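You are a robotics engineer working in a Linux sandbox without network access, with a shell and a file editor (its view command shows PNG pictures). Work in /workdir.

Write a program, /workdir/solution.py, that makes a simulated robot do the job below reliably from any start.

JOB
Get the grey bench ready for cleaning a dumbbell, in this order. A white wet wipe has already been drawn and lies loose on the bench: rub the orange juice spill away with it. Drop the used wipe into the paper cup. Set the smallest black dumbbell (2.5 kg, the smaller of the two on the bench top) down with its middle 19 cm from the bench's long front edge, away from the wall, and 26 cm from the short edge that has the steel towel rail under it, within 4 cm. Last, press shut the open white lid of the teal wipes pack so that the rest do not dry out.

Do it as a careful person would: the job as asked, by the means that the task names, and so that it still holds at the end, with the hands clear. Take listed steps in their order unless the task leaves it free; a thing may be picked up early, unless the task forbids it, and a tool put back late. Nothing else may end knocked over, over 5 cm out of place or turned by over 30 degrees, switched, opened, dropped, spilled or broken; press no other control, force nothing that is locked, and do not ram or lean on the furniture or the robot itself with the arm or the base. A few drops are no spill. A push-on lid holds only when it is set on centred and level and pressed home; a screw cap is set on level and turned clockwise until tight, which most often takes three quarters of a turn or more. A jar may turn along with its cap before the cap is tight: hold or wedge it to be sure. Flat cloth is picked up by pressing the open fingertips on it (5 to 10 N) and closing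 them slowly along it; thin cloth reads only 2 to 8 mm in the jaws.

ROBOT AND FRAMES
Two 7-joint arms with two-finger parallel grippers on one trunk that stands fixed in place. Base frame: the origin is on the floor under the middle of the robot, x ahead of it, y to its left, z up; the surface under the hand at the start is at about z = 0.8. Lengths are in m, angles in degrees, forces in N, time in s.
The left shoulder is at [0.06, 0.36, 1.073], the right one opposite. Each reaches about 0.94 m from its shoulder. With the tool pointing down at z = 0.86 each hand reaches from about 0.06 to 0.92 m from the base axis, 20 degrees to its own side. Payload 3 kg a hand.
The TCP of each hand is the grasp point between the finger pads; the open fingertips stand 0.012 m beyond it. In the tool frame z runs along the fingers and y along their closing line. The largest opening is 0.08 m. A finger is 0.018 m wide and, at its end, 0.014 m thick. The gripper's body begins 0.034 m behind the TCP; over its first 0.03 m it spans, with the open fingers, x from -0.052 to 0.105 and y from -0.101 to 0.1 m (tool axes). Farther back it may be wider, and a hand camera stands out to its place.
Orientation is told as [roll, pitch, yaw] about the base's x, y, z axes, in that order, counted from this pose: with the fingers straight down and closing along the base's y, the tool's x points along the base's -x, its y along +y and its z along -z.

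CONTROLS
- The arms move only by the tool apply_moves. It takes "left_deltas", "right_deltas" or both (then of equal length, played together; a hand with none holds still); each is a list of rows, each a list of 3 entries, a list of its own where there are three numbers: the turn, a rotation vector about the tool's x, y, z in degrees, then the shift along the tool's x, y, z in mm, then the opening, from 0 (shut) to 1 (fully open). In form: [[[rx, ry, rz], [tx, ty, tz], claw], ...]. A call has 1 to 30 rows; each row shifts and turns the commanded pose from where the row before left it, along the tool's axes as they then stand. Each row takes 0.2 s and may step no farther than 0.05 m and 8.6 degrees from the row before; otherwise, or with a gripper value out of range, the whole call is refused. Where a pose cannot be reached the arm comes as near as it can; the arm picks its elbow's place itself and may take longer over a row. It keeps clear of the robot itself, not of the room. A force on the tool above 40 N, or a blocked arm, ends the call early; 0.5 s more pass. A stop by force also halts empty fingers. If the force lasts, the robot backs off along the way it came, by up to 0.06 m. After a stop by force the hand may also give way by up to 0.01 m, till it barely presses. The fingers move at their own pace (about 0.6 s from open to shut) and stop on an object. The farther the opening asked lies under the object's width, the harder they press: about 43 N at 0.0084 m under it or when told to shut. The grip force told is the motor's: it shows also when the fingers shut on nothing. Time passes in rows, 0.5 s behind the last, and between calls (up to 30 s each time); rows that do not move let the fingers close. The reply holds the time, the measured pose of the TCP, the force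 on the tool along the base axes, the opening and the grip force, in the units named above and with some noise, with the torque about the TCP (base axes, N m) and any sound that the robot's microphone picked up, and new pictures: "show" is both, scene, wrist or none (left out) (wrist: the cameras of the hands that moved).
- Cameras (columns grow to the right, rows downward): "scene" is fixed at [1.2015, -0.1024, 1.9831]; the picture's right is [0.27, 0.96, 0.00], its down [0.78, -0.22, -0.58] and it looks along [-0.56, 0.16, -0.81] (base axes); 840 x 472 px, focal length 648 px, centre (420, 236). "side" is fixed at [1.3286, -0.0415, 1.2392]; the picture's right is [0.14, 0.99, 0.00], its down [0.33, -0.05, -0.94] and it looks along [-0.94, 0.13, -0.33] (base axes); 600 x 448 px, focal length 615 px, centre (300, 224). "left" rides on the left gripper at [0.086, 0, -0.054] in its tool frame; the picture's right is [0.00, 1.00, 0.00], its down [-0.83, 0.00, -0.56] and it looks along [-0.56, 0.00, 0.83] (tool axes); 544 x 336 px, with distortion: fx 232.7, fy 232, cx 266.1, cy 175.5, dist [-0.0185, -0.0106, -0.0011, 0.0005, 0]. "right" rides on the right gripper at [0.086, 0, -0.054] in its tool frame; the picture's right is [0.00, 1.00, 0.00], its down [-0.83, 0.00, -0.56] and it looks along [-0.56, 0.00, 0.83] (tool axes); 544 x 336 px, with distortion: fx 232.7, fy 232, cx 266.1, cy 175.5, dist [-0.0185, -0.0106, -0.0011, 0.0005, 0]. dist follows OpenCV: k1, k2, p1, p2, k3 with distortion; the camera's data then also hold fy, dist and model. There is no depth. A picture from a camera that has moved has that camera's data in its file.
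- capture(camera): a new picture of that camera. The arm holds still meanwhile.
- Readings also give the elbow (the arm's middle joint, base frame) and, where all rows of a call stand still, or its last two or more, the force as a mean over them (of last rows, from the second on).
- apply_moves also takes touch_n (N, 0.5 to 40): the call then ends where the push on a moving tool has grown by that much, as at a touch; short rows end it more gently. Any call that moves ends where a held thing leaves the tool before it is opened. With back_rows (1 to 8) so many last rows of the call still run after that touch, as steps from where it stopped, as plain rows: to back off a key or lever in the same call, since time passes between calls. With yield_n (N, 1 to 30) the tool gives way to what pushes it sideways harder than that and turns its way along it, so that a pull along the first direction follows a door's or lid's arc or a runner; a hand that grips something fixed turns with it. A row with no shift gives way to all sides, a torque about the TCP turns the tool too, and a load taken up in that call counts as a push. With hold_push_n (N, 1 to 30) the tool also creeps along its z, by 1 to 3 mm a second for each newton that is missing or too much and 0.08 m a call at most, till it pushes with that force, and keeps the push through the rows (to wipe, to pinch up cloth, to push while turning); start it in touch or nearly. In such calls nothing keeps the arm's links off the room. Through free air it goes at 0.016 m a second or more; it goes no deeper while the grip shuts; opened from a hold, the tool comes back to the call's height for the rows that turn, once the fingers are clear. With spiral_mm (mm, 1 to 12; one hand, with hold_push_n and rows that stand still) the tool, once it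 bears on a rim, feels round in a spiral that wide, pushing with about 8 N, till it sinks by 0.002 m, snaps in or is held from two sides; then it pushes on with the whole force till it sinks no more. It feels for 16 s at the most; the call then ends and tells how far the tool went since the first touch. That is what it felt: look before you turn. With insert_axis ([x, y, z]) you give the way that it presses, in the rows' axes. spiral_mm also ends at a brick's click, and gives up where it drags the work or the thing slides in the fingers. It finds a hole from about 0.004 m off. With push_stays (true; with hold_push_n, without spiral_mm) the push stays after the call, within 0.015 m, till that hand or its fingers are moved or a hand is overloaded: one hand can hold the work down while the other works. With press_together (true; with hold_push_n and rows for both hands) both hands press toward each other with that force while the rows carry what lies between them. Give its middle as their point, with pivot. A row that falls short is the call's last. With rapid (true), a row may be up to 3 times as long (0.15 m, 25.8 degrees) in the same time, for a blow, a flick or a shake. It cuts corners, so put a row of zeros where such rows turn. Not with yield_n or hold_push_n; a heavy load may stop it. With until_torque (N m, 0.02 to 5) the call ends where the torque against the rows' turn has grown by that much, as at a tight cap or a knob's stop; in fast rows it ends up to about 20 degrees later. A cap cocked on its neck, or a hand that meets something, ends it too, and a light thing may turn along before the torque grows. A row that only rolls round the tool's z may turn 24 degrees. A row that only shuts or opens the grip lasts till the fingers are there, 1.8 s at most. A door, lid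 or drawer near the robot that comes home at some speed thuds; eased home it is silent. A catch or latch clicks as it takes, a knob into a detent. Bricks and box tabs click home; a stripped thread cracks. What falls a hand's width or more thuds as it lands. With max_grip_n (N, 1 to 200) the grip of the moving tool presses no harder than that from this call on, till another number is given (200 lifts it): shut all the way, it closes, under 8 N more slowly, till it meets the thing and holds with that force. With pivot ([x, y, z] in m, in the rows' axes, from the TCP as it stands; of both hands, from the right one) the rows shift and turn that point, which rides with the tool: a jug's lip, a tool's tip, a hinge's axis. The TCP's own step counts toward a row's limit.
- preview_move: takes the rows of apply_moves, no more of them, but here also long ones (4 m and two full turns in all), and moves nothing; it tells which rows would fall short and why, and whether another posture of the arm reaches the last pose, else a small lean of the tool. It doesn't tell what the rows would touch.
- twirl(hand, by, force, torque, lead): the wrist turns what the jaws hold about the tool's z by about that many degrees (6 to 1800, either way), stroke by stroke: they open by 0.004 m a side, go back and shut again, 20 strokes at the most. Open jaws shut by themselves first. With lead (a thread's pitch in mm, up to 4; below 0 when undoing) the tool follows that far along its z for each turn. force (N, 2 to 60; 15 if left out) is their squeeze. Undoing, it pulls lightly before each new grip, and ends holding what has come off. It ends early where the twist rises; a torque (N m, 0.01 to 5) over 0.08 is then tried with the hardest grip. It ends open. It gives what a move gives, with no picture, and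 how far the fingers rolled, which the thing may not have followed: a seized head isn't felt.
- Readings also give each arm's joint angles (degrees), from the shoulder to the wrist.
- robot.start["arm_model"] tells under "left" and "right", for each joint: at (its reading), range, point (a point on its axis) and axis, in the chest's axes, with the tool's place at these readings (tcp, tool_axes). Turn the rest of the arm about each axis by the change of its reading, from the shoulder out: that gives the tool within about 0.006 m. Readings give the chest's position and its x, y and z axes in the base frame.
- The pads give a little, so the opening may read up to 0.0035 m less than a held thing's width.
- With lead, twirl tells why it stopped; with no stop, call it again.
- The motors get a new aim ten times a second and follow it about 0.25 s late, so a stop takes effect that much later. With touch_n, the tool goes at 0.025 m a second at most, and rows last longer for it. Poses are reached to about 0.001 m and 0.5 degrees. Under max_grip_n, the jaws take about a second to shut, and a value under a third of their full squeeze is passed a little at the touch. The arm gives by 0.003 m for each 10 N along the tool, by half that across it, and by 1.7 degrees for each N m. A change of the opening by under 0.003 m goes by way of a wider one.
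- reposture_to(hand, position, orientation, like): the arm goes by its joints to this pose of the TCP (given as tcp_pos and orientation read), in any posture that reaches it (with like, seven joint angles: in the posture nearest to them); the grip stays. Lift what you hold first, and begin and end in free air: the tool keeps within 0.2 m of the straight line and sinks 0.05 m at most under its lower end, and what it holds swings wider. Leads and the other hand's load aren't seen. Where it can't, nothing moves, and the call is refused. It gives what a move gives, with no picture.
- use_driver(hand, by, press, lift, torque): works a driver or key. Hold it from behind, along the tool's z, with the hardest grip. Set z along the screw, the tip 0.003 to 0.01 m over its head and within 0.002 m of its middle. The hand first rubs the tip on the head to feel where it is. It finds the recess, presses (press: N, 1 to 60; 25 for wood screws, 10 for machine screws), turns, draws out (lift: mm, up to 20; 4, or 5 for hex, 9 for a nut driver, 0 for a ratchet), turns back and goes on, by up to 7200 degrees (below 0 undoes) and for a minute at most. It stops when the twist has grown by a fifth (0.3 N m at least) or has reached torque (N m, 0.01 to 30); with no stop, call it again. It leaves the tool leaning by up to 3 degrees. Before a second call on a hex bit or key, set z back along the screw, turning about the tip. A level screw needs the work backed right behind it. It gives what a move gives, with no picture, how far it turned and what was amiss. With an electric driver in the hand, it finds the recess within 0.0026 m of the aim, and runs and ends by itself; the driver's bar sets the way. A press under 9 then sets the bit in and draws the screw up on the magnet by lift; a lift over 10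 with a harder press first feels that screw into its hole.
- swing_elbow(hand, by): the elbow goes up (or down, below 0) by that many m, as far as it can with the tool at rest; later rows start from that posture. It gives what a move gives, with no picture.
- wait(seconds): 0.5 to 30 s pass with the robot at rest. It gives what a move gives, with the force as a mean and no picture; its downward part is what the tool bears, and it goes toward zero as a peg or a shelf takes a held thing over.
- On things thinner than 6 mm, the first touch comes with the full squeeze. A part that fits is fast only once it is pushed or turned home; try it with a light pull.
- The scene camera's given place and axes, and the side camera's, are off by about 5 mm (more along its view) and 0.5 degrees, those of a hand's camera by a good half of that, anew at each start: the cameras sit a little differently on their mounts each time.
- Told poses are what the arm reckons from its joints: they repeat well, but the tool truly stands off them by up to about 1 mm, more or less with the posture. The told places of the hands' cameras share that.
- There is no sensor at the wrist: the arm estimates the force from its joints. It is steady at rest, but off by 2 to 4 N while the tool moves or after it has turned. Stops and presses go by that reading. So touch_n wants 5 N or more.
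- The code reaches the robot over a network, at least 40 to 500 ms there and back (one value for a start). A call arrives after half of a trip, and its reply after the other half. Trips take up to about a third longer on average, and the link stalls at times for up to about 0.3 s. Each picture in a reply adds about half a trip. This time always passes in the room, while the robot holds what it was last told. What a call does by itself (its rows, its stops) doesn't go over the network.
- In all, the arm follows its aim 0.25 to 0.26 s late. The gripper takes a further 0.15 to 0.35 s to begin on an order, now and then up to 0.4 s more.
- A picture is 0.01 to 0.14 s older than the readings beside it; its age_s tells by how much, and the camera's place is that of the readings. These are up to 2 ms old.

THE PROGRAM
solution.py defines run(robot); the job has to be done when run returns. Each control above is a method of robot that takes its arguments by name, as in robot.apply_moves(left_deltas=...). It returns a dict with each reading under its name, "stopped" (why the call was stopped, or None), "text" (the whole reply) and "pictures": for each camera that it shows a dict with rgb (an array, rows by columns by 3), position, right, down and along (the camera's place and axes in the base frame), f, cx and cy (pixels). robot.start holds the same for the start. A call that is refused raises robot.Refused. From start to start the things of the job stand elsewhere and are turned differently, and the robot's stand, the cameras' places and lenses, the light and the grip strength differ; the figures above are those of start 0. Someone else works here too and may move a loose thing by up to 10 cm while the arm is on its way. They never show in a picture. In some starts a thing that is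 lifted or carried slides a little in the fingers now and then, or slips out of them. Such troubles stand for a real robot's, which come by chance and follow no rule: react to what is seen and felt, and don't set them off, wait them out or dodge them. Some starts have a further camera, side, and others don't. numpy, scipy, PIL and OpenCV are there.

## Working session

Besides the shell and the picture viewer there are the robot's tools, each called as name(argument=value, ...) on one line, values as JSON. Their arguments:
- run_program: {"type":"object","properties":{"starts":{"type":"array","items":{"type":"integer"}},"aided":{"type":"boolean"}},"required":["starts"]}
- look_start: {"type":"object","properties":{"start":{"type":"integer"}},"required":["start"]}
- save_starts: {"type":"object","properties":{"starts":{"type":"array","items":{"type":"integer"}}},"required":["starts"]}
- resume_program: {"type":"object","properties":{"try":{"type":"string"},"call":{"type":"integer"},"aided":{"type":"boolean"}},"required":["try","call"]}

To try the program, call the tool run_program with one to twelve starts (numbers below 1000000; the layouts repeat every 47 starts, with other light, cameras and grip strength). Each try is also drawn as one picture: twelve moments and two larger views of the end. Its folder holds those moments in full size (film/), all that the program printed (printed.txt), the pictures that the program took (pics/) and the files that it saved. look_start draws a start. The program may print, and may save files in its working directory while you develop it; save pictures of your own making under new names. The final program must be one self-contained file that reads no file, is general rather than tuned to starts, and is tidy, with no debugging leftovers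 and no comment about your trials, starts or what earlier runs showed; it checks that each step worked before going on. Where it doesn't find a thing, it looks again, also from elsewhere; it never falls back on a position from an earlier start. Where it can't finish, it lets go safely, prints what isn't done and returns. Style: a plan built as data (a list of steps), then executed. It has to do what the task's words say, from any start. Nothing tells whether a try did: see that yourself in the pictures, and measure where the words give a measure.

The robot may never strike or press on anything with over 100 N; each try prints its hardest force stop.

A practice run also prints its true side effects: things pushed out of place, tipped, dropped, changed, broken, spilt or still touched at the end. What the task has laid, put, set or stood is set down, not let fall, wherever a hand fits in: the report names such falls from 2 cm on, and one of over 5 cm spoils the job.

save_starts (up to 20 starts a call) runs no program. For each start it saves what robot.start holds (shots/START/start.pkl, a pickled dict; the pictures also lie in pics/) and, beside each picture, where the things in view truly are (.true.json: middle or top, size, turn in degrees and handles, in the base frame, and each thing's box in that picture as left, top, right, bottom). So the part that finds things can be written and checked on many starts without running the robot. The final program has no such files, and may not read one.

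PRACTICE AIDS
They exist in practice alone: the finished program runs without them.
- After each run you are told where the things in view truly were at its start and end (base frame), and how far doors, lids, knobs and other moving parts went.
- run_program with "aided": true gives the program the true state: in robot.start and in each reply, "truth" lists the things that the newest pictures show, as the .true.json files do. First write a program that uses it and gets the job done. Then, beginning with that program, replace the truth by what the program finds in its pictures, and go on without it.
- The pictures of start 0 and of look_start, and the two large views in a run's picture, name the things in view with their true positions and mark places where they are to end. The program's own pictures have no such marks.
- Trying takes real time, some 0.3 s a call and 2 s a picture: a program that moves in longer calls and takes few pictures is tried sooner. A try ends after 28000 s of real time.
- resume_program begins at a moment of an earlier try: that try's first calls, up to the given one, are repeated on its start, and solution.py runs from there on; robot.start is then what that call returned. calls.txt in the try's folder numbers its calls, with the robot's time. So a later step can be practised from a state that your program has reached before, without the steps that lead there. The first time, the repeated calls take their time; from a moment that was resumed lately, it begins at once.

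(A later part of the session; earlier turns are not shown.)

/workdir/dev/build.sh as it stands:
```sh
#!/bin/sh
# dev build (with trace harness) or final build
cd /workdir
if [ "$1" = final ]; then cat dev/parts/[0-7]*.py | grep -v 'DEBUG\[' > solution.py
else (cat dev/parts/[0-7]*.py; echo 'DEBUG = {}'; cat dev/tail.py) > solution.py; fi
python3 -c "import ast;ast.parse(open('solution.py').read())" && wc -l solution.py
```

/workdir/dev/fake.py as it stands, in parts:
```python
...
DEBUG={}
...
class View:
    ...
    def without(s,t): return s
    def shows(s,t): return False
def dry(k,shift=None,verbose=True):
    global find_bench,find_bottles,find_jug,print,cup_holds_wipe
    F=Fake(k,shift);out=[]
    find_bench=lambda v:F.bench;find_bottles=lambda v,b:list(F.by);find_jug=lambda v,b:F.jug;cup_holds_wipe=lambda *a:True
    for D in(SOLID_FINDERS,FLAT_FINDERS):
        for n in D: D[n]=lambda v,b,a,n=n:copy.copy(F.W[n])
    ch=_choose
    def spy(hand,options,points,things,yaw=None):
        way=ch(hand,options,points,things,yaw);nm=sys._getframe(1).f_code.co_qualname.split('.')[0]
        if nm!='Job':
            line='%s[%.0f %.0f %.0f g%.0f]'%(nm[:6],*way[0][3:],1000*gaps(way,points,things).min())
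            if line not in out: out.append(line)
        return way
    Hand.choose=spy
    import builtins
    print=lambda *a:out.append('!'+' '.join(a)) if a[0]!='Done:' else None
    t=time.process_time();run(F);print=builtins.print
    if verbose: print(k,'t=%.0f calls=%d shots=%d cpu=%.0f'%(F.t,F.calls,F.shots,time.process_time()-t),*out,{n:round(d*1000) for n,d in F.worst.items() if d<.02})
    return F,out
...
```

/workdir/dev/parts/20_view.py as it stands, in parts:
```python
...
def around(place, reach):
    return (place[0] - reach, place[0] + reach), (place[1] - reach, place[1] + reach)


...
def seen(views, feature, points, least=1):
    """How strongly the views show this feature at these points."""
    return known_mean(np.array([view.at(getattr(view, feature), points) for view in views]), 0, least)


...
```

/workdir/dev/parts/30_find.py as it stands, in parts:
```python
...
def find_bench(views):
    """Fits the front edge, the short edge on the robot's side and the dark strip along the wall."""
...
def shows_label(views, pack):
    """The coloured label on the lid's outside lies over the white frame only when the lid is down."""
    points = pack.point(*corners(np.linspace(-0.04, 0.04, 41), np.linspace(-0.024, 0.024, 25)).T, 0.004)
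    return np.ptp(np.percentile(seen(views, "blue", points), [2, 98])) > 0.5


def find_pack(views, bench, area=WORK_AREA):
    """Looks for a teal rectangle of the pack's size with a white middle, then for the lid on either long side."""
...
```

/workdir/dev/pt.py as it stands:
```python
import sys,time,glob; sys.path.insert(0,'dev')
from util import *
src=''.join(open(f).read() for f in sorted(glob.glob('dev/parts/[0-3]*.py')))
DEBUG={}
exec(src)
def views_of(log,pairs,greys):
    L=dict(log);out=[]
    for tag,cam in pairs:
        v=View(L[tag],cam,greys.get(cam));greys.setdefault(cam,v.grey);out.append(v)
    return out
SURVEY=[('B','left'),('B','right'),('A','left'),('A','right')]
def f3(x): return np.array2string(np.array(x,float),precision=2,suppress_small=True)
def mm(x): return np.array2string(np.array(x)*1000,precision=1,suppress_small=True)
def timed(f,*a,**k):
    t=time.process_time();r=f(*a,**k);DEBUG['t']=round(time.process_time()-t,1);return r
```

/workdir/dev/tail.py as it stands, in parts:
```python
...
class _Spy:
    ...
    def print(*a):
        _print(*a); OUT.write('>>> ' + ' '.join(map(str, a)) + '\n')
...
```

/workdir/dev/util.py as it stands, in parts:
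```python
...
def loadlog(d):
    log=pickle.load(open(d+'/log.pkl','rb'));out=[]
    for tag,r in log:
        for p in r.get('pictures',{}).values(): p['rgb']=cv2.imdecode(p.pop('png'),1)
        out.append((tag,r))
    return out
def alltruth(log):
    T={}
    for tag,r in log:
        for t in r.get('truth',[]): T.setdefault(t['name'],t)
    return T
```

```bash
cd /workdir; python3 - <<'E'
def sub(path, old, new):
    s=open(path).read(); assert s.count(old)==1,(path,old,s.count(old)); open(path,'w').write(s.replace(old,new))
sub('dev/fake.py',"def shows(s,t): return False","def shows(s,t): return isinstance(t,Patch)")
sub('dev/fake.py',"print,cup_holds_wipe\n","print,cup_holds_wipe,find_drops,shows_label\n")
sub('dev/fake.py',"cup_holds_wipe=lambda *a:True","cup_holds_wipe=lambda *a:True;find_drops=lambda *a:F.W['juice'];shows_label=lambda *a:not F.W['pack'].lid_angle")
sub('dev/parts/30_find.py','''    return np.ptp(np.percentile(seen(views, "blue", points), [2, 98])) > 0.5''','''    DEBUG["label"] = np.ptp(np.percentile(seen(views, "blue", points), [2, 98]))
    return np.ptp(np.percentile(seen(views, "blue", points), [2, 98])) > 0.5''')
E
cat > dev/t7.py <<'E'
exec(open('dev/pt.py').read())
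for d in sorted(glob.glob('runs/007_*')):
    log=loadlog(d);T=alltruth(log);g={};V=views_of(log,SURVEY,g)
    B=find_bench(V);P=find_pack(V,B); out=[f3(DEBUG['pack']),round(DEBUG['label'],2),P.lid_angle]
    for v in V:
        if v.shows(P):
            p=find_pack([v],B,around(P.middle,0.24)); out.append((p and p.lid_angle, f3(DEBUG['pack']), round(float(DEBUG['label']),2)))
    print(d,*out)
E
python3 dev/t7.py; python3 dev/fake.py $(seq 0 19) | cut -c1-250
```

```text
runs/007_start1 [0.57 1.  ] 0.07 125 (125, '[0.62 1.  ]', 0.12) (110, '[0.63 1.  ]', 0.12)
runs/007_start12 [0.6 1. ] 0.07 125 (125, '[0.77 1.  ]', 0.08)
runs/007_start15 [0.56 0.95] 0.07 125 (125, '[0.67 1.  ]', 0.14) (120, '[0.73 1.  ]', 0.11)
runs/007_start18 [0.65 1.  ] 0.08 125 (125, '[0.77 1.  ]', 0.06)
runs/007_start19 [0.62 1.  ] 0.08 125 (125, '[0.76 1.  ]', 0.1)
runs/007_start54 [0.56 0.99] 0.08 125 (125, '[0.68 1.  ]', 0.11) (110, '[0.71 1.  ]', 0.12)
runs/007_start56 [0.66 1.  ] 0.08 125 (125, '[0.7 1. ]', 0.12) (120, '[0.68 1.  ]', 0.12)
runs/007_start8 [0.62 1.  ] 0.07 125 (125, '[0.68 1.  ]', 0.11) (115, '[0.68 1.  ]', 0.12)
0 t=105 calls=50 shots=18 cpu=2 take_w[0 0 0 g30] plan_s[-20 0 0 g24] drop_w[-20 0 0 g30] place_[111 -3 8 g30] shut_l[80 0 0 g30] {}
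1 t=106 calls=51 shots=18 cpu=2 take_w[0 0 0 g30] plan_s[-190 15 -3 g17] drop_w[-190 7 7 g30] place_[7 9 1 g30] shut_l[-100 0 0 g27] {'pack': 16}
2 t=98 calls=50 shots=18 cpu=2 take_w[0 0 0 g30] plan_s[-10 28 -5 g27] drop_w[-10 0 0 g30] place_[106 -2 9 g30] shut_l[-90 0 0 g30] {}
3 t=101 calls=52 shots=18 cpu=2 take_w[0 0 0 g30] plan_s[-20 14 -5 g28] drop_w[20 0 0 g30] place_[80 2 9 g30] shut_l[-90 0 0 g30] {}
4 t=103 calls=50 shots=18 cpu=2 take_w[0 0 0 g30] plan_s[-150 0 0 g21] drop_w[-180 0 0 g28] place_[-69 3 -8 g30] shut_l[80 0 0 g30] {}
5 t=102 calls=50 shots=18 cpu=2 take_w[0 0 0 g30] plan_s[-170 15 3 g21] drop_w[-170 -0 -10 g27] place_[98 -1 9 g30] shut_l[70 -0 -12 g28] {}
6 t=101 calls=49 shots=18 cpu=2 take_w[10 0 0 g30] plan_s[-140 0 0 g30] drop_w[-140 0 0 g30] place_[-60 5 -8 g30] shut_l[90 0 0 g24] {}
7 t=101 calls=52 shots=18 cpu=2 take_w[0 0 0 g30] plan_s[0 15 0 g29] drop_w[90 -0 -20 g22] place_[-77 2 -9 g30] shut_l[80 0 0 g30] {}
8 t=106 calls=51 shots=18 cpu=2 take_w[0 0 0 g30] plan_s[-190 0 0 g30] drop_w[-190 -7 -7 g21] place_[85 1 9 g30] shut_l[80 0 0 g30] {'bottle': 19}
9 t=103 calls=51 shots=18 cpu=2 take_w[0 0 0 g30] plan_s[-180 15 0 g27] drop_w[-180 -7 7 g30] place_[52 6 7 g30] shut_l[70 0 0 g30] {}
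10 t=103 calls=51 shots=18 cpu=2 take_w[0 0 0 g30] plan_s[-140 11 10 g21] drop_w[-140 0 0 g30] place_[5 9 1 g30] shut_l[80 0 0 g30] {'dumbbell': 17}
11 t=99 calls=50 shots=18 cpu=2 take_w[0 0 0 g30] plan_s[0 0 0 g24] drop_w[0 0 0 g30] place_[88 0 9 g30] shut_l[80 -0 -12 g27] {}
12 t=101 calls=51 shots=18 cpu=2 take_w[80 0 0 g28] plan_s[-50 18 -21 g24] drop_w[-50 0 0 g30] place_[68 3 8 g30] shut_l[90 0 0 g27] {}
13 t=106 calls=52 shots=18 cpu=2 take_w[0 0 0 g30] plan_s[-190 15 -3 g28] drop_w[-190 0 10 g30] place_[85 1 9 g30] shut_l[-90 0 0 g30] {}
14 t=97 calls=50 shots=18 cpu=2 take_w[-30 0 -0 g30] plan_s[-10 15 -3 g21] drop_w[-10 0 0 g30] place_[101 -2 9 g30] shut_l[70 0 0 g30] {'dumbbell': 20}
15 t=106 calls=52 shots=18 cpu=2 take_w[0 0 0 g30] plan_s[-190 15 -3 g17] drop_w[-190 0 10 g30] place_[92 -0 9 g28] shut_l[-90 0 0 g30] {'dumbbell': 16}
16 t=100 calls=50 shots=18 cpu=2 take_w[0 -10 -0 g28] plan_s[-130 0 0 g30] drop_w[-130 0 0 g30] place_[-60 5 -8 g30] shut_l[80 0 0 g30] {}
17 t=102 calls=50 shots=18 cpu=2 take_w[0 0 0 g30] plan_s[-150 0 0 g24] drop_w[-150 0 0 g30] place_[-70 3 -8 g30] shut_l[90 0 0 g30] {}
18 t=100 calls=50 shots=18 cpu=2 take_w[0 0 0 g30] plan_s[-20 0 0 g29] drop_w[90 7 7 g22] place_[95 -1 9 g30] shut_l[90 -12 0 g23] {}
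19 t=104 calls=51 shots=18 cpu=2 take_w[20 0 0 g30] plan_s[-160 14 5 g30] drop_w[-160 0 0 g30] place_[15 9 2 g30] shut_l[-90 -0 -12 g24] {}
```

```bash
cd /workdir; sh dev/build.sh
```

```text
1280 solution.py
```

run_program(starts=[7,55,59,13,62,66,2,6], aided=true)

```text
start 7: the program ran to its end; ended at 142 s after 103 calls; force stops 0; side effects: none; picture: runs/010_start7/film.png
truly, at the start (base frame, m): drawn wet wipe middle [0.755, -0.006, 0.812], its own corners [[0.722, -0.017, 0.811], [0.765, -0.044, 0.804], [0.787, 0.042, 0.8], [0.703, 0.021, 0.8]], 25% lying open; paper cup middle [0.774, 0.346, 0.856], turned 161.0 degrees; short two and a half kilo dumbbell middle [0.475, -0.142, 0.854], turned 13.0 degrees; cleaning bench top top [1.07, 0.14, 0.8], turned -90.0 degrees; rack wipes pack lid middle [0.456, 0.22, 0.88], turned to 120.1 degrees (shut 0.0, open 150.0); measuring jug middle [0.49, 0.445, 0.872], turned 0.0 degrees; sports drink bottle middle [0.77, 0.45, 0.917], turned 0.0 degrees; wet wipe middle [0.457, 0.16, 0.834], its own corners [[0.377, 0.178, 0.833], [0.377, 0.142, 0.834], [0.537, 0.142, 0.834], [0.537, 0.178, 0.833]], 40% lying open; wipes pack middle [0.456, 0.16, 0.823], turned -90.0 degrees; spray bottle trigger middle [0.93, 0.383, 1.025], turned to -0.0 degrees (shut 0.0, open 20.0)
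truly, at the end (base frame, m): drawn wet wipe middle [0.775, 0.351, 0.813], its own corners [[0.778, 0.316, 0.815], [0.794, 0.362, 0.805], [0.776, 0.363, 0.843], [0.765, 0.34, 0.805]], 8% lying open; paper cup middle [0.774, 0.343, 0.856], turned 164.0 degrees; short two and a half kilo dumbbell middle [0.63, -0.047, 0.854], turned 152.0 degrees; cleaning bench top top [1.07, 0.14, 0.8], turned -90.0 degrees; rack wipes pack lid middle [0.456, 0.159, 0.855], turned to -0.0 degrees (shut 0.0, open 150.0); measuring jug middle [0.49, 0.445, 0.872], turned 0.0 degrees; wet wipe middle [0.457, 0.16, 0.834], its own corners [[0.377, 0.178, 0.833], [0.377, 0.142, 0.834], [0.537, 0.142, 0.834], [0.537, 0.178, 0.833]], 40% lying open; wipes pack middle [0.456, 0.16, 0.823], turned -90.0 degrees
truly, parts that move: rack wipes pack lid turns from 0 (shut) to 150 (open) degrees: 120.1 at the start, -0 to 120.1 on the way, -0 at the end; spray bottle trigger turns from 0 (shut) to 20 (open) degrees: -0 at the start, -0 to -0 on the way, -0 at the end; left bench drawer slides from 0 (shut) to 360 (open) mm: 0 at the start, 0 to 0 on the way, 0 at the end
Done: look over the bench
Done: rub the juice away
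Done: drop the wipe into the cup
Done: set the small dumbbell in its place
Done: press the lid shut
Done: see that the dumbbell has stayed in its place
Done: take the hands away

start 55: the program ran to its end; ended at 190 s after 122 calls; force stops 0; side effects: none; picture: runs/010_start55/film.png
truly, at the start (base frame, m): drawn wet wipe middle [0.755, -0.006, 0.812], its own corners [[0.722, -0.017, 0.811], [0.765, -0.044, 0.804], [0.787, 0.042, 0.8], [0.703, 0.021, 0.8]], 25% lying open; paper cup middle [0.66, 0.384, 0.856], turned -116.0 degrees; short two and a half kilo dumbbell middle [0.474, -0.1, 0.854], turned 176.0 degrees; cleaning bench top top [1.07, 0.14, 0.8], turned -90.0 degrees; rack wipes pack lid middle [0.468, 0.22, 0.88], turned to 120.1 degrees (shut 0.0, open 150.0); measuring jug middle [0.49, 0.445, 0.872], turned 0.0 degrees; wet wipe middle [0.469, 0.16, 0.834], its own corners [[0.389, 0.178, 0.833], [0.389, 0.142, 0.834], [0.549, 0.142, 0.834], [0.549, 0.178, 0.833]], 40% lying open; wipes pack middle [0.468, 0.16, 0.823], turned -90.0 degrees; sports drink bottle middle [0.77, 0.45, 0.917], turned 0.0 degrees
truly, at the end (base frame, m): drawn wet wipe middle [0.66, 0.382, 0.813], its own corners [[0.63, 0.375, 0.824], [0.665, 0.381, 0.805], [0.683, 0.386, 0.818], [0.634, 0.395, 0.805]], 10% lying open; paper cup middle [0.659, 0.383, 0.856], turned -113.0 degrees; short two and a half kilo dumbbell middle [0.633, -0.058, 0.854], turned 175.0 degrees; cleaning bench top top [1.07, 0.14, 0.8], turned -90.0 degrees; rack wipes pack lid middle [0.468, 0.159, 0.855], turned to -0.0 degrees (shut 0.0, open 150.0); measuring jug middle [0.49, 0.445, 0.872], turned 0.0 degrees; wet wipe middle [0.469, 0.16, 0.834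], its own corners [[0.389, 0.178, 0.833], [0.389, 0.142, 0.834], [0.549, 0.142, 0.834], [0.549, 0.178, 0.833]], 40% lying open; wipes pack middle [0.468, 0.16, 0.823], turned -90.0 degrees
truly, parts that move: rack wipes pack lid turns from 0 (shut) to 150 (open) degrees: 120.1 at the start, -0 to 120.1 on the way, -0 at the end; spray bottle trigger turns from 0 (shut) to 20 (open) degrees: -0 at the start, -0 to -0 on the way, -0 at the end; left bench drawer slides from 0 (shut) to 360 (open) mm: 0 at the start, 0 to 0 on the way, 0 at the end; middle bench drawer slides from 0 (shut) to 360 (open) mm: 0 at the start, 0 to 0 on the way, 0 at the end
Done: look over the bench
Done: rub the juice away
While trying to drop the wipe into the cup: the left arm stopped in row 16 (left hand): the arm was blocked (forearm on something outside); the commanded pose is now the measured one.
Done: drop the wipe into the cup
Done: set the small dumbbell in its place
Done: press the lid shut
Done: see that the dumbbell has stayed in its place
Done: take the hands away

start 59: the program ran to its end; ended at 200 s after 129 calls; force stops 1, the hardest at 40 N; side effects: none; picture: runs/010_start59/film.png
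truly, at the start (base frame, m): drawn wet wipe middle [0.705, 0.044, 0.812], its own corners [[0.672, 0.033, 0.811], [0.715, 0.006, 0.804], [0.737, 0.092, 0.8], [0.653, 0.071, 0.8]], 25% lying open; paper cup middle [0.631, 0.169, 0.856], turned -83.0 degrees; short two and a half kilo dumbbell middle [0.397, -0.019, 0.854], turned 158.0 degrees; cleaning bench top top [1.02, 0.19, 0.8], turned -90.0 degrees; rack wipes pack lid middle [0.44, 0.308, 0.88], turned to 120.1 degrees (shut 0.0, open 150.0); measuring jug middle [0.44, 0.495, 0.872], turned 0.0 degrees; wet wipe middle [0.441, 0.248, 0.834], its own corners [[0.361, 0.266, 0.833], [0.361, 0.23, 0.834], [0.521, 0.23, 0.834], [0.521, 0.266, 0.833]], 40% lying open; wipes pack middle [0.44, 0.248, 0.823], turned -90.0 degrees; sports drink bottle middle [0.72, 0.5, 0.917], turned 0.0 degrees
truly, at the end (base frame, m): drawn wet wipe middle [0.632, 0.174, 0.814], its own corners [[0.639, 0.17, 0.805], [0.613, 0.188, 0.814], [0.629, 0.154, 0.805], [0.657, 0.165, 0.805]], 9% lying open; paper cup middle [0.631, 0.169, 0.856], turned -83.0 degrees; short two and a half kilo dumbbell middle [0.58, 0.006, 0.854], turned 158.0 degrees; cleaning bench top top [1.02, 0.19, 0.8], turned -90.0 degrees; rack wipes pack lid middle [0.44, 0.247, 0.855], turned to -0.0 degrees (shut 0.0, open 150.0); wet wipe middle [0.441, 0.248, 0.834], its own corners [[0.361, 0.266, 0.833], [0.361, 0.23, 0.834], [0.521, 0.23, 0.834], [0.521, 0.266, 0.833]], 40% lying open; measuring jug middle [0.44, 0.495, 0.872], turned 0.0 degrees; wipes pack middle [0.44, 0.248, 0.823], turned -90.0 degrees
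truly, parts that move: rack wipes pack lid turns from 0 (shut) to 150 (open) degrees: 120.1 at the start, -0 to 120.1 on the way, -0 at the end; spray bottle trigger turns from 0 (shut) to 20 (open) degrees: -0 at the start, -0 to -0 on the way, -0 at the end; left bench drawer slides from 0 (shut) to 360 (open) mm: 0 at the start, 0 to 0 on the way, 0 at the end
Done: look over the bench
Done: rub the juice away
Done: drop the wipe into the cup
While trying to set the small dumbbell in its place: the right arm stopped in row 7 (right hand): the force on the tool passed its limit at 40 N (the readings are from after the stop); the commanded pose is now the measured one.
Done: set the small dumbbell in its place
Done: press the lid shut
Done: see that the dumbbell has stayed in its place
Done: take the hands away

start 13: the program ran to its end; ended at 186 s after 123 calls; force stops 1, the hardest at 40 N; side effects: none; picture: runs/010_start13/film.png
truly, at the start (base frame, m): drawn wet wipe middle [0.655, -0.006, 0.812], its own corners [[0.622, -0.017, 0.811], [0.665, -0.044, 0.804], [0.687, 0.042, 0.8], [0.603, 0.021, 0.8]], 25% lying open; paper cup middle [0.822, 0.133, 0.856], turned -13.0 degrees; short two and a half kilo dumbbell middle [0.404, -0.107, 0.854], turned -5.0 degrees; cleaning bench top top [0.97, 0.14, 0.8], turned -90.0 degrees; rack wipes pack lid middle [0.39, 0.188, 0.88], turned to 120.1 degrees (shut 0.0, open 150.0); spray bottle trigger middle [0.83, 0.383, 1.025], turned to -0.0 degrees (shut 0.0, open 20.0); sports drink bottle middle [0.67, 0.45, 0.917], turned 0.0 degrees; measuring jug middle [0.39, 0.445, 0.872], turned 0.0 degrees; surface spray bottle middle [0.83, 0.42, 0.935], turned 90.0 degrees; sponge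 middle [0.8, 0.28, 0.816]
truly, at the end (base frame, m): drawn wet wipe middle [0.816, 0.139, 0.816], its own corners [[0.81, 0.159, 0.805], [0.81, 0.159, 0.809], [0.826, 0.105, 0.821], [0.805, 0.135, 0.805]], 9% lying open; paper cup middle [0.821, 0.134, 0.856], turned -14.0 degrees; short two and a half kilo dumbbell middle [0.536, -0.046, 0.854], turned -4.0 degrees; cleaning bench top top [0.97, 0.14, 0.8], turned -90.0 degrees; rack wipes pack lid middle [0.39, 0.127, 0.855], turned to -0.0 degrees (shut 0.0, open 150.0); measuring jug middle [0.39, 0.445, 0.872], turned 0.0 degrees; sports drink bottle middle [0.67, 0.45, 0.917], turned 0.0 degrees; wet wipe middle [0.391, 0.128, 0.834], its own corners [[0.311, 0.146, 0.833], [0.311, 0.11, 0.834], [0.471, 0.11, 0.834], [0.471, 0.146, 0.833]], 40% lying open; wipes pack middle [0.39, 0.128, 0.823], turned -90.0 degrees
truly, parts that move: rack wipes pack lid turns from 0 (shut) to 150 (open) degrees: 120.1 at the start, -0 to 120.1 on the way, -0 at the end; spray bottle trigger turns from 0 (shut) to 20 (open) degrees: -0 at the start, -0 to -0 on the way, -0 at the end; left bench drawer slides from 0 (shut) to 360 (open) mm: 0 at the start, 0 to 0 on the way, 0 at the end
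Done: look over the bench
Done: rub the juice away
Done: drop the wipe into the cup
While trying to set the small dumbbell in its place: the right arm stopped in row 1 (right hand): the force on the tool passed its limit at 40 N (the readings are from after the stop); the commanded pose is now the measured one.
Done: set the small dumbbell in its place
Done: press the lid shut
Done: see that the dumbbell has stayed in its place
Done: take the hands away

start 62: the program ran to its end; ended at 183 s after 99 calls; force stops 0; side effects: none; picture: runs/010_start62/film.png
truly, at the start (base frame, m): drawn wet wipe middle [0.705, -0.006, 0.812], its own corners [[0.672, -0.017, 0.811], [0.715, -0.044, 0.804], [0.737, 0.042, 0.8], [0.653, 0.021, 0.8]], 25% lying open; paper cup middle [0.825, 0.153, 0.856], turned -103.0 degrees; short two and a half kilo dumbbell middle [0.46, -0.11, 0.854], turned 2.0 degrees; cleaning bench top top [1.02, 0.14, 0.8], turned -90.0 degrees; rack wipes pack lid middle [0.44, 0.179, 0.88], turned to 120.1 degrees (shut 0.0, open 150.0); sports drink bottle middle [0.72, 0.45, 0.917], turned 0.0 degrees; measuring jug middle [0.44, 0.445, 0.872], turned 0.0 degrees; spray bottle trigger middle [0.88, 0.383, 1.025], turned to -0.0 degrees (shut 0.0, open 20.0); wet wipe middle [0.441, 0.119, 0.834], its own corners [[0.361, 0.137, 0.833], [0.361, 0.101, 0.834], [0.521, 0.101, 0.834], [0.52, 0.137, 0.833]], 40% lying open; surface spray bottle middle [0.88, 0.42, 0.935], turned 90.0 degrees; wipes pack middle [0.44, 0.119, 0.823], turned -90.0 degrees; sponge middle [0.85, 0.28, 0.816]
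truly, at the end (base frame, m): drawn wet wipe middle [0.818, 0.157, 0.813], its own corners [[0.821, 0.178, 0.805], [0.821, 0.177, 0.811], [0.811, 0.13, 0.837], [0.81, 0.178, 0.805]], 11% lying open; paper cup middle [0.823, 0.155, 0.856], turned -105.0 degrees; short two and a half kilo dumbbell middle [0.577, -0.043, 0.854], turned 2.0 degrees; cleaning bench top top [1.02, 0.14, 0.8], turned -90.0 degrees; rack wipes pack lid middle [0.44, 0.118, 0.855], turned to -0.0 degrees (shut 0.0, open 150.0); measuring jug middle [0.44, 0.445, 0.872], turned 0.0 degrees; wet wipe middle [0.441, 0.119, 0.834], its own corners [[0.361, 0.137, 0.833], [0.361, 0.101, 0.834], [0.521, 0.101, 0.834], [0.521, 0.137, 0.833]], 40% lying open; wipes pack middle [0.44, 0.119, 0.823], turned -90.0 degrees; sports drink bottle middle [0.72, 0.45, 0.917], turned 0.0 degrees
truly, parts that move: rack wipes pack lid turns from 0 (shut) to 150 (open) degrees: 120.1 at the start, -0 to 120.1 on the way, -0 at the end; spray bottle trigger turns from 0 (shut) to 20 (open) degrees: -0 at the start, -0 to -0 on the way, -0 at the end
Done: look over the bench
Done: rub the juice away
Done: drop the wipe into the cup
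Done: set the small dumbbell in its place
Done: press the lid shut
Done: see that the dumbbell has stayed in its place
Done: take the hands away

start 66: the program ran to its end; ended at 166 s after 96 calls; force stops 0; side effects: none; picture: runs/010_start66/film.png
truly, at the start (base frame, m): drawn wet wipe middle [0.705, -0.006, 0.812], its own corners [[0.672, -0.017, 0.811], [0.715, -0.044, 0.804], [0.737, 0.042, 0.8], [0.653, 0.021, 0.8]], 25% lying open; paper cup middle [0.77, 0.124, 0.856], turned 6.0 degrees; short two and a half kilo dumbbell middle [0.402, -0.081, 0.854], turned 105.0 degrees; cleaning bench top top [1.02, 0.14, 0.8], turned -90.0 degrees; rack wipes pack lid middle [0.44, 0.275, 0.88], turned to 120.1 degrees (shut 0.0, open 150.0); measuring jug middle [0.44, 0.445, 0.872], turned 0.0 degrees; sports drink bottle middle [0.72, 0.45, 0.917], turned 0.0 degrees; wet wipe middle [0.441, 0.215, 0.834], its own corners [[0.361, 0.233, 0.833], [0.361, 0.197, 0.834], [0.521, 0.197, 0.834], [0.521, 0.233, 0.833]], 40% lying open; spray bottle trigger middle [0.88, 0.383, 1.025], turned to -0.0 degrees (shut 0.0, open 20.0); wipes pack middle [0.44, 0.215, 0.823], turned -90.0 degrees
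truly, at the end (base frame, m): drawn wet wipe middle [0.769, 0.131, 0.813], its own corners [[0.793, 0.14, 0.812], [0.761, 0.142, 0.805], [0.757, 0.096, 0.832], [0.796, 0.125, 0.805]], 9% lying open; paper cup middle [0.77, 0.124, 0.856], turned 6.0 degrees; short two and a half kilo dumbbell middle [0.584, -0.052, 0.854], turned 106.0 degrees; cleaning bench top top [1.02, 0.14, 0.8], turned -90.0 degrees; rack wipes pack lid middle [0.44, 0.214, 0.855], turned to -0.0 degrees (shut 0.0, open 150.0); measuring jug middle [0.44, 0.445, 0.872], turned 0.0 degrees; wet wipe middle [0.441, 0.215, 0.834], its own corners [[0.361, 0.233, 0.833], [0.361, 0.197, 0.834], [0.521, 0.197, 0.834], [0.521, 0.233, 0.833]], 40% lying open; wipes pack middle [0.44, 0.215, 0.823], turned -90.0 degrees; sports drink bottle middle [0.72, 0.45, 0.917], turned 0.0 degrees
truly, parts that move: rack wipes pack lid turns from 0 (shut) to 150 (open) degrees: 120.1 at the start, -0 to 120.1 on the way, -0 at the end; spray bottle trigger turns from 0 (shut) to 20 (open) degrees: -0 at the start, -0 to -0 on the way, -0 at the end
Done: look over the bench
Done: rub the juice away
Done: drop the wipe into the cup
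Done: set the small dumbbell in its place
Done: press the lid shut
Done: see that the dumbbell has stayed in its place
Done: take the hands away

start 2: the program ran to its end; ended at 172 s after 106 calls; force stops 0; side effects: none; picture: runs/010_start2/film.png
truly, at the start (base frame, m): drawn wet wipe middle [0.655, -0.006, 0.812], its own corners [[0.622, -0.017, 0.811], [0.665, -0.044, 0.804], [0.687, 0.042, 0.8], [0.603, 0.021, 0.8]], 25% lying open; paper cup middle [0.61, 0.262, 0.856], turned -178.0 degrees; short two and a half kilo dumbbell middle [0.372, -0.087, 0.854], turned -164.0 degrees; cleaning bench top top [0.97, 0.14, 0.8], turned -90.0 degrees; rack wipes pack lid middle [0.39, 0.187, 0.88], turned to 120.1 degrees (shut 0.0, open 150.0); spray bottle trigger middle [0.83, 0.383, 1.025], turned to -0.0 degrees (shut 0.0, open 20.0); sports drink bottle middle [0.67, 0.45, 0.917], turned 0.0 degrees; measuring jug middle [0.39, 0.445, 0.872], turned 0.0 degrees; surface spray bottle middle [0.83, 0.42, 0.935], turned 90.0 degrees
truly, at the end (base frame, m): drawn wet wipe middle [0.614, 0.26, 0.814], its own corners [[0.585, 0.253, 0.824], [0.627, 0.24, 0.811], [0.641, 0.267, 0.842], [0.591, 0.265, 0.805]], 10% lying open; paper cup middle [0.61, 0.262, 0.856], turned -178.0 degrees; short two and a half kilo dumbbell middle [0.525, -0.05, 0.854], turned -164.0 degrees; cleaning bench top top [0.97, 0.14, 0.8], turned -90.0 degrees; rack wipes pack lid middle [0.39, 0.126, 0.855], turned to -0.0 degrees (shut 0.0, open 150.0); measuring jug middle [0.39, 0.445, 0.872], turned 0.0 degrees; sports drink bottle middle [0.67, 0.45, 0.917], turned 0.0 degrees; wet wipe middle [0.391, 0.127, 0.834], its own corners [[0.311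, 0.145, 0.833], [0.311, 0.109, 0.834], [0.471, 0.109, 0.834], [0.471, 0.145, 0.833]], 40% lying open; wipes pack middle [0.39, 0.127, 0.823], turned -90.0 degrees
truly, parts that move: rack wipes pack lid turns from 0 (shut) to 150 (open) degrees: 120.1 at the start, -0 to 120.1 on the way, -0 at the end; spray bottle trigger turns from 0 (shut) to 20 (open) degrees: -0 at the start, -0 to -0 on the way, -0 at the end; left bench drawer slides from 0 (shut) to 360 (open) mm: 0 at the start, 0 to 0 on the way, 0 at the end
Done: look over the bench
Done: rub the juice away
Done: drop the wipe into the cup
Done: set the small dumbbell in its place
Done: press the lid shut
Done: see that the dumbbell has stayed in its place
Done: take the hands away

start 6: the program ran to its end; ended at 173 s after 124 calls; force stops 1, the hardest at 40 N; side effects: none; picture: runs/010_start6/film.png
truly, at the start (base frame, m): drawn wet wipe middle [0.705, 0.044, 0.812], its own corners [[0.672, 0.033, 0.811], [0.715, 0.006, 0.804], [0.737, 0.092, 0.8], [0.653, 0.071, 0.8]], 25% lying open; paper cup middle [0.793, 0.147, 0.856], turned -165.0 degrees; short two and a half kilo dumbbell middle [0.406, -0.035, 0.854], turned -150.0 degrees; cleaning bench top top [1.02, 0.19, 0.8], turned -90.0 degrees; rack wipes pack lid middle [0.44, 0.311, 0.88], turned to 120.1 degrees (shut 0.0, open 150.0); wet wipe middle [0.441, 0.251, 0.834], its own corners [[0.361, 0.269, 0.833], [0.361, 0.233, 0.834], [0.521, 0.233, 0.834], [0.521, 0.269, 0.833]], 40% lying open; measuring jug middle [0.44, 0.495, 0.872], turned 0.0 degrees; wipes pack middle [0.44, 0.251, 0.823], turned -90.0 degrees; sports drink bottle middle [0.72, 0.5, 0.917], turned 0.0 degrees
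truly, at the end (base frame, m): drawn wet wipe middle [0.794, 0.152, 0.814], its own corners [[0.802, 0.173, 0.829], [0.773, 0.143, 0.805], [0.799, 0.12, 0.812], [0.814, 0.17, 0.84]], 10% lying open; paper cup middle [0.793, 0.147, 0.856], turned -165.0 degrees; short two and a half kilo dumbbell middle [0.581, -0.003, 0.854], turned 62.0 degrees; cleaning bench top top [1.02, 0.19, 0.8], turned -90.0 degrees; rack wipes pack lid middle [0.44, 0.25, 0.855], turned to -0.0 degrees (shut 0.0, open 150.0); wet wipe middle [0.441, 0.251, 0.834], its own corners [[0.361, 0.269, 0.833], [0.361, 0.233, 0.834], [0.521, 0.233, 0.834], [0.521, 0.269, 0.833]], 39% lying open; measuring jug middle [0.44, 0.495, 0.872], turned 0.0 degrees; wipes pack middle [0.44, 0.251, 0.823], turned -90.0 degrees
truly, parts that move: rack wipes pack lid turns from 0 (shut) to 150 (open) degrees: 120.1 at the start, -0 to 120.1 on the way, -0 at the end; spray bottle trigger turns from 0 (shut) to 20 (open) degrees: -0 at the start, -0 to -0 on the way, -0 at the end; left bench drawer slides from 0 (shut) to 360 (open) mm: 0 at the start, 0 to 0 on the way, 0 at the end
Done: look over the bench
Done: rub the juice away
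Done: drop the wipe into the cup
While trying to set the small dumbbell in its place: the right arm stopped in row 1 (right hand): the force on the tool passed its limit at 40 N (the readings are from after the stop); the commanded pose is now the measured one.
Done: set the small dumbbell in its place
Done: press the lid shut
Done: see that the dumbbell has stayed in its place
Done: take the hands away
```

```bash
cd /workdir; grep -n -B8 -A12 "arm was blocked" runs/010_start55/trace.txt | cut -c1-220 | head -40; for d in runs/010_*; do echo $d $(grep -o "left n=.*ey=[0-9.]*" $d/trace.txt | grep -o "ey=.*" | sort | tail -1); grep -hE "^   (drops|held)|None|preview|REFUSED" $d/trace.txt | cut -c1-150; done
```

```text
54-42 capture left
55-   spot cup [0.564 0.23 ] score=[0.685 0.66 ] err=[-0.096 -0.154]
56-   choose 255 -> [   0.524    0.237    1.118 -190.      -0.       0.   ] gap=0.178 cpu=0.0
57-44 t=66.6 left n=7 c=0.0  [  0.523   0.237   1.117 170.2    -0.279   0.15 ] F=[0.2, 1.6, 0.3] w=0.0032 ey=0.29  ''
58-45 capture left
59-   spot cup [0.664 0.38 ] score=[0.729 0.624] err=[ 0.004 -0.004]
60-   choose 3366 -> [   0.664    0.38     0.982 -190.     -10.       0.   ] gap=0.021 cpu=0.1
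61-47 t=69.4 left n=7 c=0.0  [  0.663   0.38    0.981 170.036  -9.829   0.118] F=[-1.4, 1.7, 0.0] w=0.0032 ey=0.41  ''
62:48 t=74.0 left n=18 c=0.0 {'touch_n': 6} [  0.665   0.378   0.917 170.071 -10.472  -0.075] F=[0.1, -0.1, 0.8] w=0.0032 ey=0.42  'stopped in row 16 (left hand): the arm was blocked (forearm on something outside); the c
63:>>> While trying to drop the wipe into the cup: the left arm stopped in row 16 (left hand): the arm was blocked (forearm on something outside); the commanded pose is now the measured one.
64-49 t=75.5 left n=4 c=0.0  [  0.664   0.379   0.967 170.171 -10.472  -0.093] F=[0.5, -1.2, -1.2] w=0.0032 ey=0.41  ''
65-50 t=77.5 left n=6 c=0.0  [  0.665   0.378   1.2   170.071 -10.472  -0.075] F=[-1.5, -1.6, 1.3] w=0.0032 ey=0.37  ''
66-51 t=83.2 left n=25 c=0.0  [ 0.42  0.32  1.2  -0.   -0.2   0.1 ] F=[-3.2, -1.7, 0.2] w=0.0029 ey=0.16  ''
67-52 t=85.7 right n=9 c=0.1  [ 0.62  -0.1    1.14  29.999  0.496 -0.06 ] F=[-0.6, -3.4, -0.6] w=0.0076 ey=-0.31  ''
68-53 capture right
69-54 t=87.9 right n=6 c=0.1  [ 0.451 -0.119  1.133 -0.025 27.7   -0.104] F=[1.2, -1.2, 0.9] w=0.0076 ey=-0.33  ''
70-55 capture right
71-56 t=91.1 right n=7 c=0.1  [ 0.45  -0.379  1.15   0.     0.2    0.   ] F=[-0.6, 0.1, 0.2] w=0.0076 ey=-0.38  ''
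72-57 t=92.8 left n=5 c=0.0  [ 0.6    0.3    1.171  0.2   -0.1   -0.   ] F=[-4.8, -1.3, 1.6] w=0.0029 ey=0.23  ''
73-58 capture left
74-59 t=94.7 left n=4 c=0.0  [ 0.476  0.3    1.176  0.2   24.2    0.084] F=[-4.5, -1.1, 0.7] w=0.0029 ey=0.22  ''
75-60 capture left
runs/010_start13 ey=0.37
   drops [ 0.533 -0.049] [2702.       0.837    1.   ]
   drops None [0.    0.023 0.998]
   held True [0.346 0.235]
103 preview left hand would fall short: row 4 (row 4: the arm would meet the other arm; short by 0.065 m and 21.0 degrees; no clear posture reaches th
runs/010_start2 ey=0.40
   drops [ 0.528 -0.051] [2821.       0.754    1.   ]
   drops [ 0.504 -0.053] [71.     0.385  0.999]
   drops None [0.    0.027 1.   ]
   held True [0.712 0.166]
86 preview left hand would fall short: row 4 (row 4: the arm would meet the other arm; short by 0.054 m and 17.0 degrees; no clear posture reaches the
runs/010_start55 ey=0.42
   drops [ 0.627 -0.053] [2612.       0.807    0.99 ]
   drops None [0.    0.027 1.   ]
   held True [0.628 0.23 ]
runs/010_start59 ey=0.36
   drops [ 0.579 -0.001] [2693.       0.799    0.998]
   drops None [0.    0.037 0.971]
   held True [0.338 0.218]
50 preview right hand would fall short: row 9 (row 9: the arm would meet the other arm; short by 0.033 m and 0.0 degrees; no clear posture reaches the
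51 preview right hand would fall short: row 9 (row 9: the arm would meet the other arm; short by 0.026 m and 2.0 degrees; no clear posture reaches the
52 preview right hand would fall short: row 9 (row 9: the arm would meet the other arm; short by 0.038 m and 3.0 degrees; no clear posture reaches the
53 preview right hand would fall short: row 9 (row 9: the arm would meet the other arm; short by 0.039 m and 6.0 degrees; no clear posture reaches the
54 preview right hand would fall short: row 9 (row 9: the arm would meet the other arm; short by 0.016 m and 3.0 degrees; no clear posture reaches the
55 preview right hand would fall short: row 9 (row 9: the arm would meet the other arm; short by 0.038 m and 10.0 degrees; no clear posture reaches th
56 preview right hand would fall short: row 9 (row 9: the arm would meet the other arm; short by 0.006 m and 1.0 degrees; no clear posture reaches the
runs/010_start6 ey=0.35
   drops [ 0.579 -0.005] [2744.      0.79    1.  ]
   drops None [0.    0.025 0.973]
   held True [0.223 0.191]
runs/010_start62 ey=0.37
   drops [ 0.584 -0.051] [2763.       0.836    1.   ]
   drops None [0.    0.028 0.999]
   held True [0.23  0.288]
77 preview left hand would fall short: row 4 (row 4: the arm would meet the other arm; short by 0.006 m and 2.0 degrees; another posture of the arm re
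79 preview left hand would fall short: row 3 (row 3: the arm would meet the other arm; short by 0.076 m and 21.0 degrees; no clear posture reaches the
runs/010_start66 ey=0.36
   drops [ 0.581 -0.057] [2746.       0.873    0.991]
   drops None [0.    0.041 0.984]
   held True [0.308 0.241]
runs/010_start7 ey=0.36
   drops [ 0.629 -0.05 ] [2640.       0.776    0.988]
   drops None [0.   0.03 1.  ]
   held True [0.343 0.139]
```

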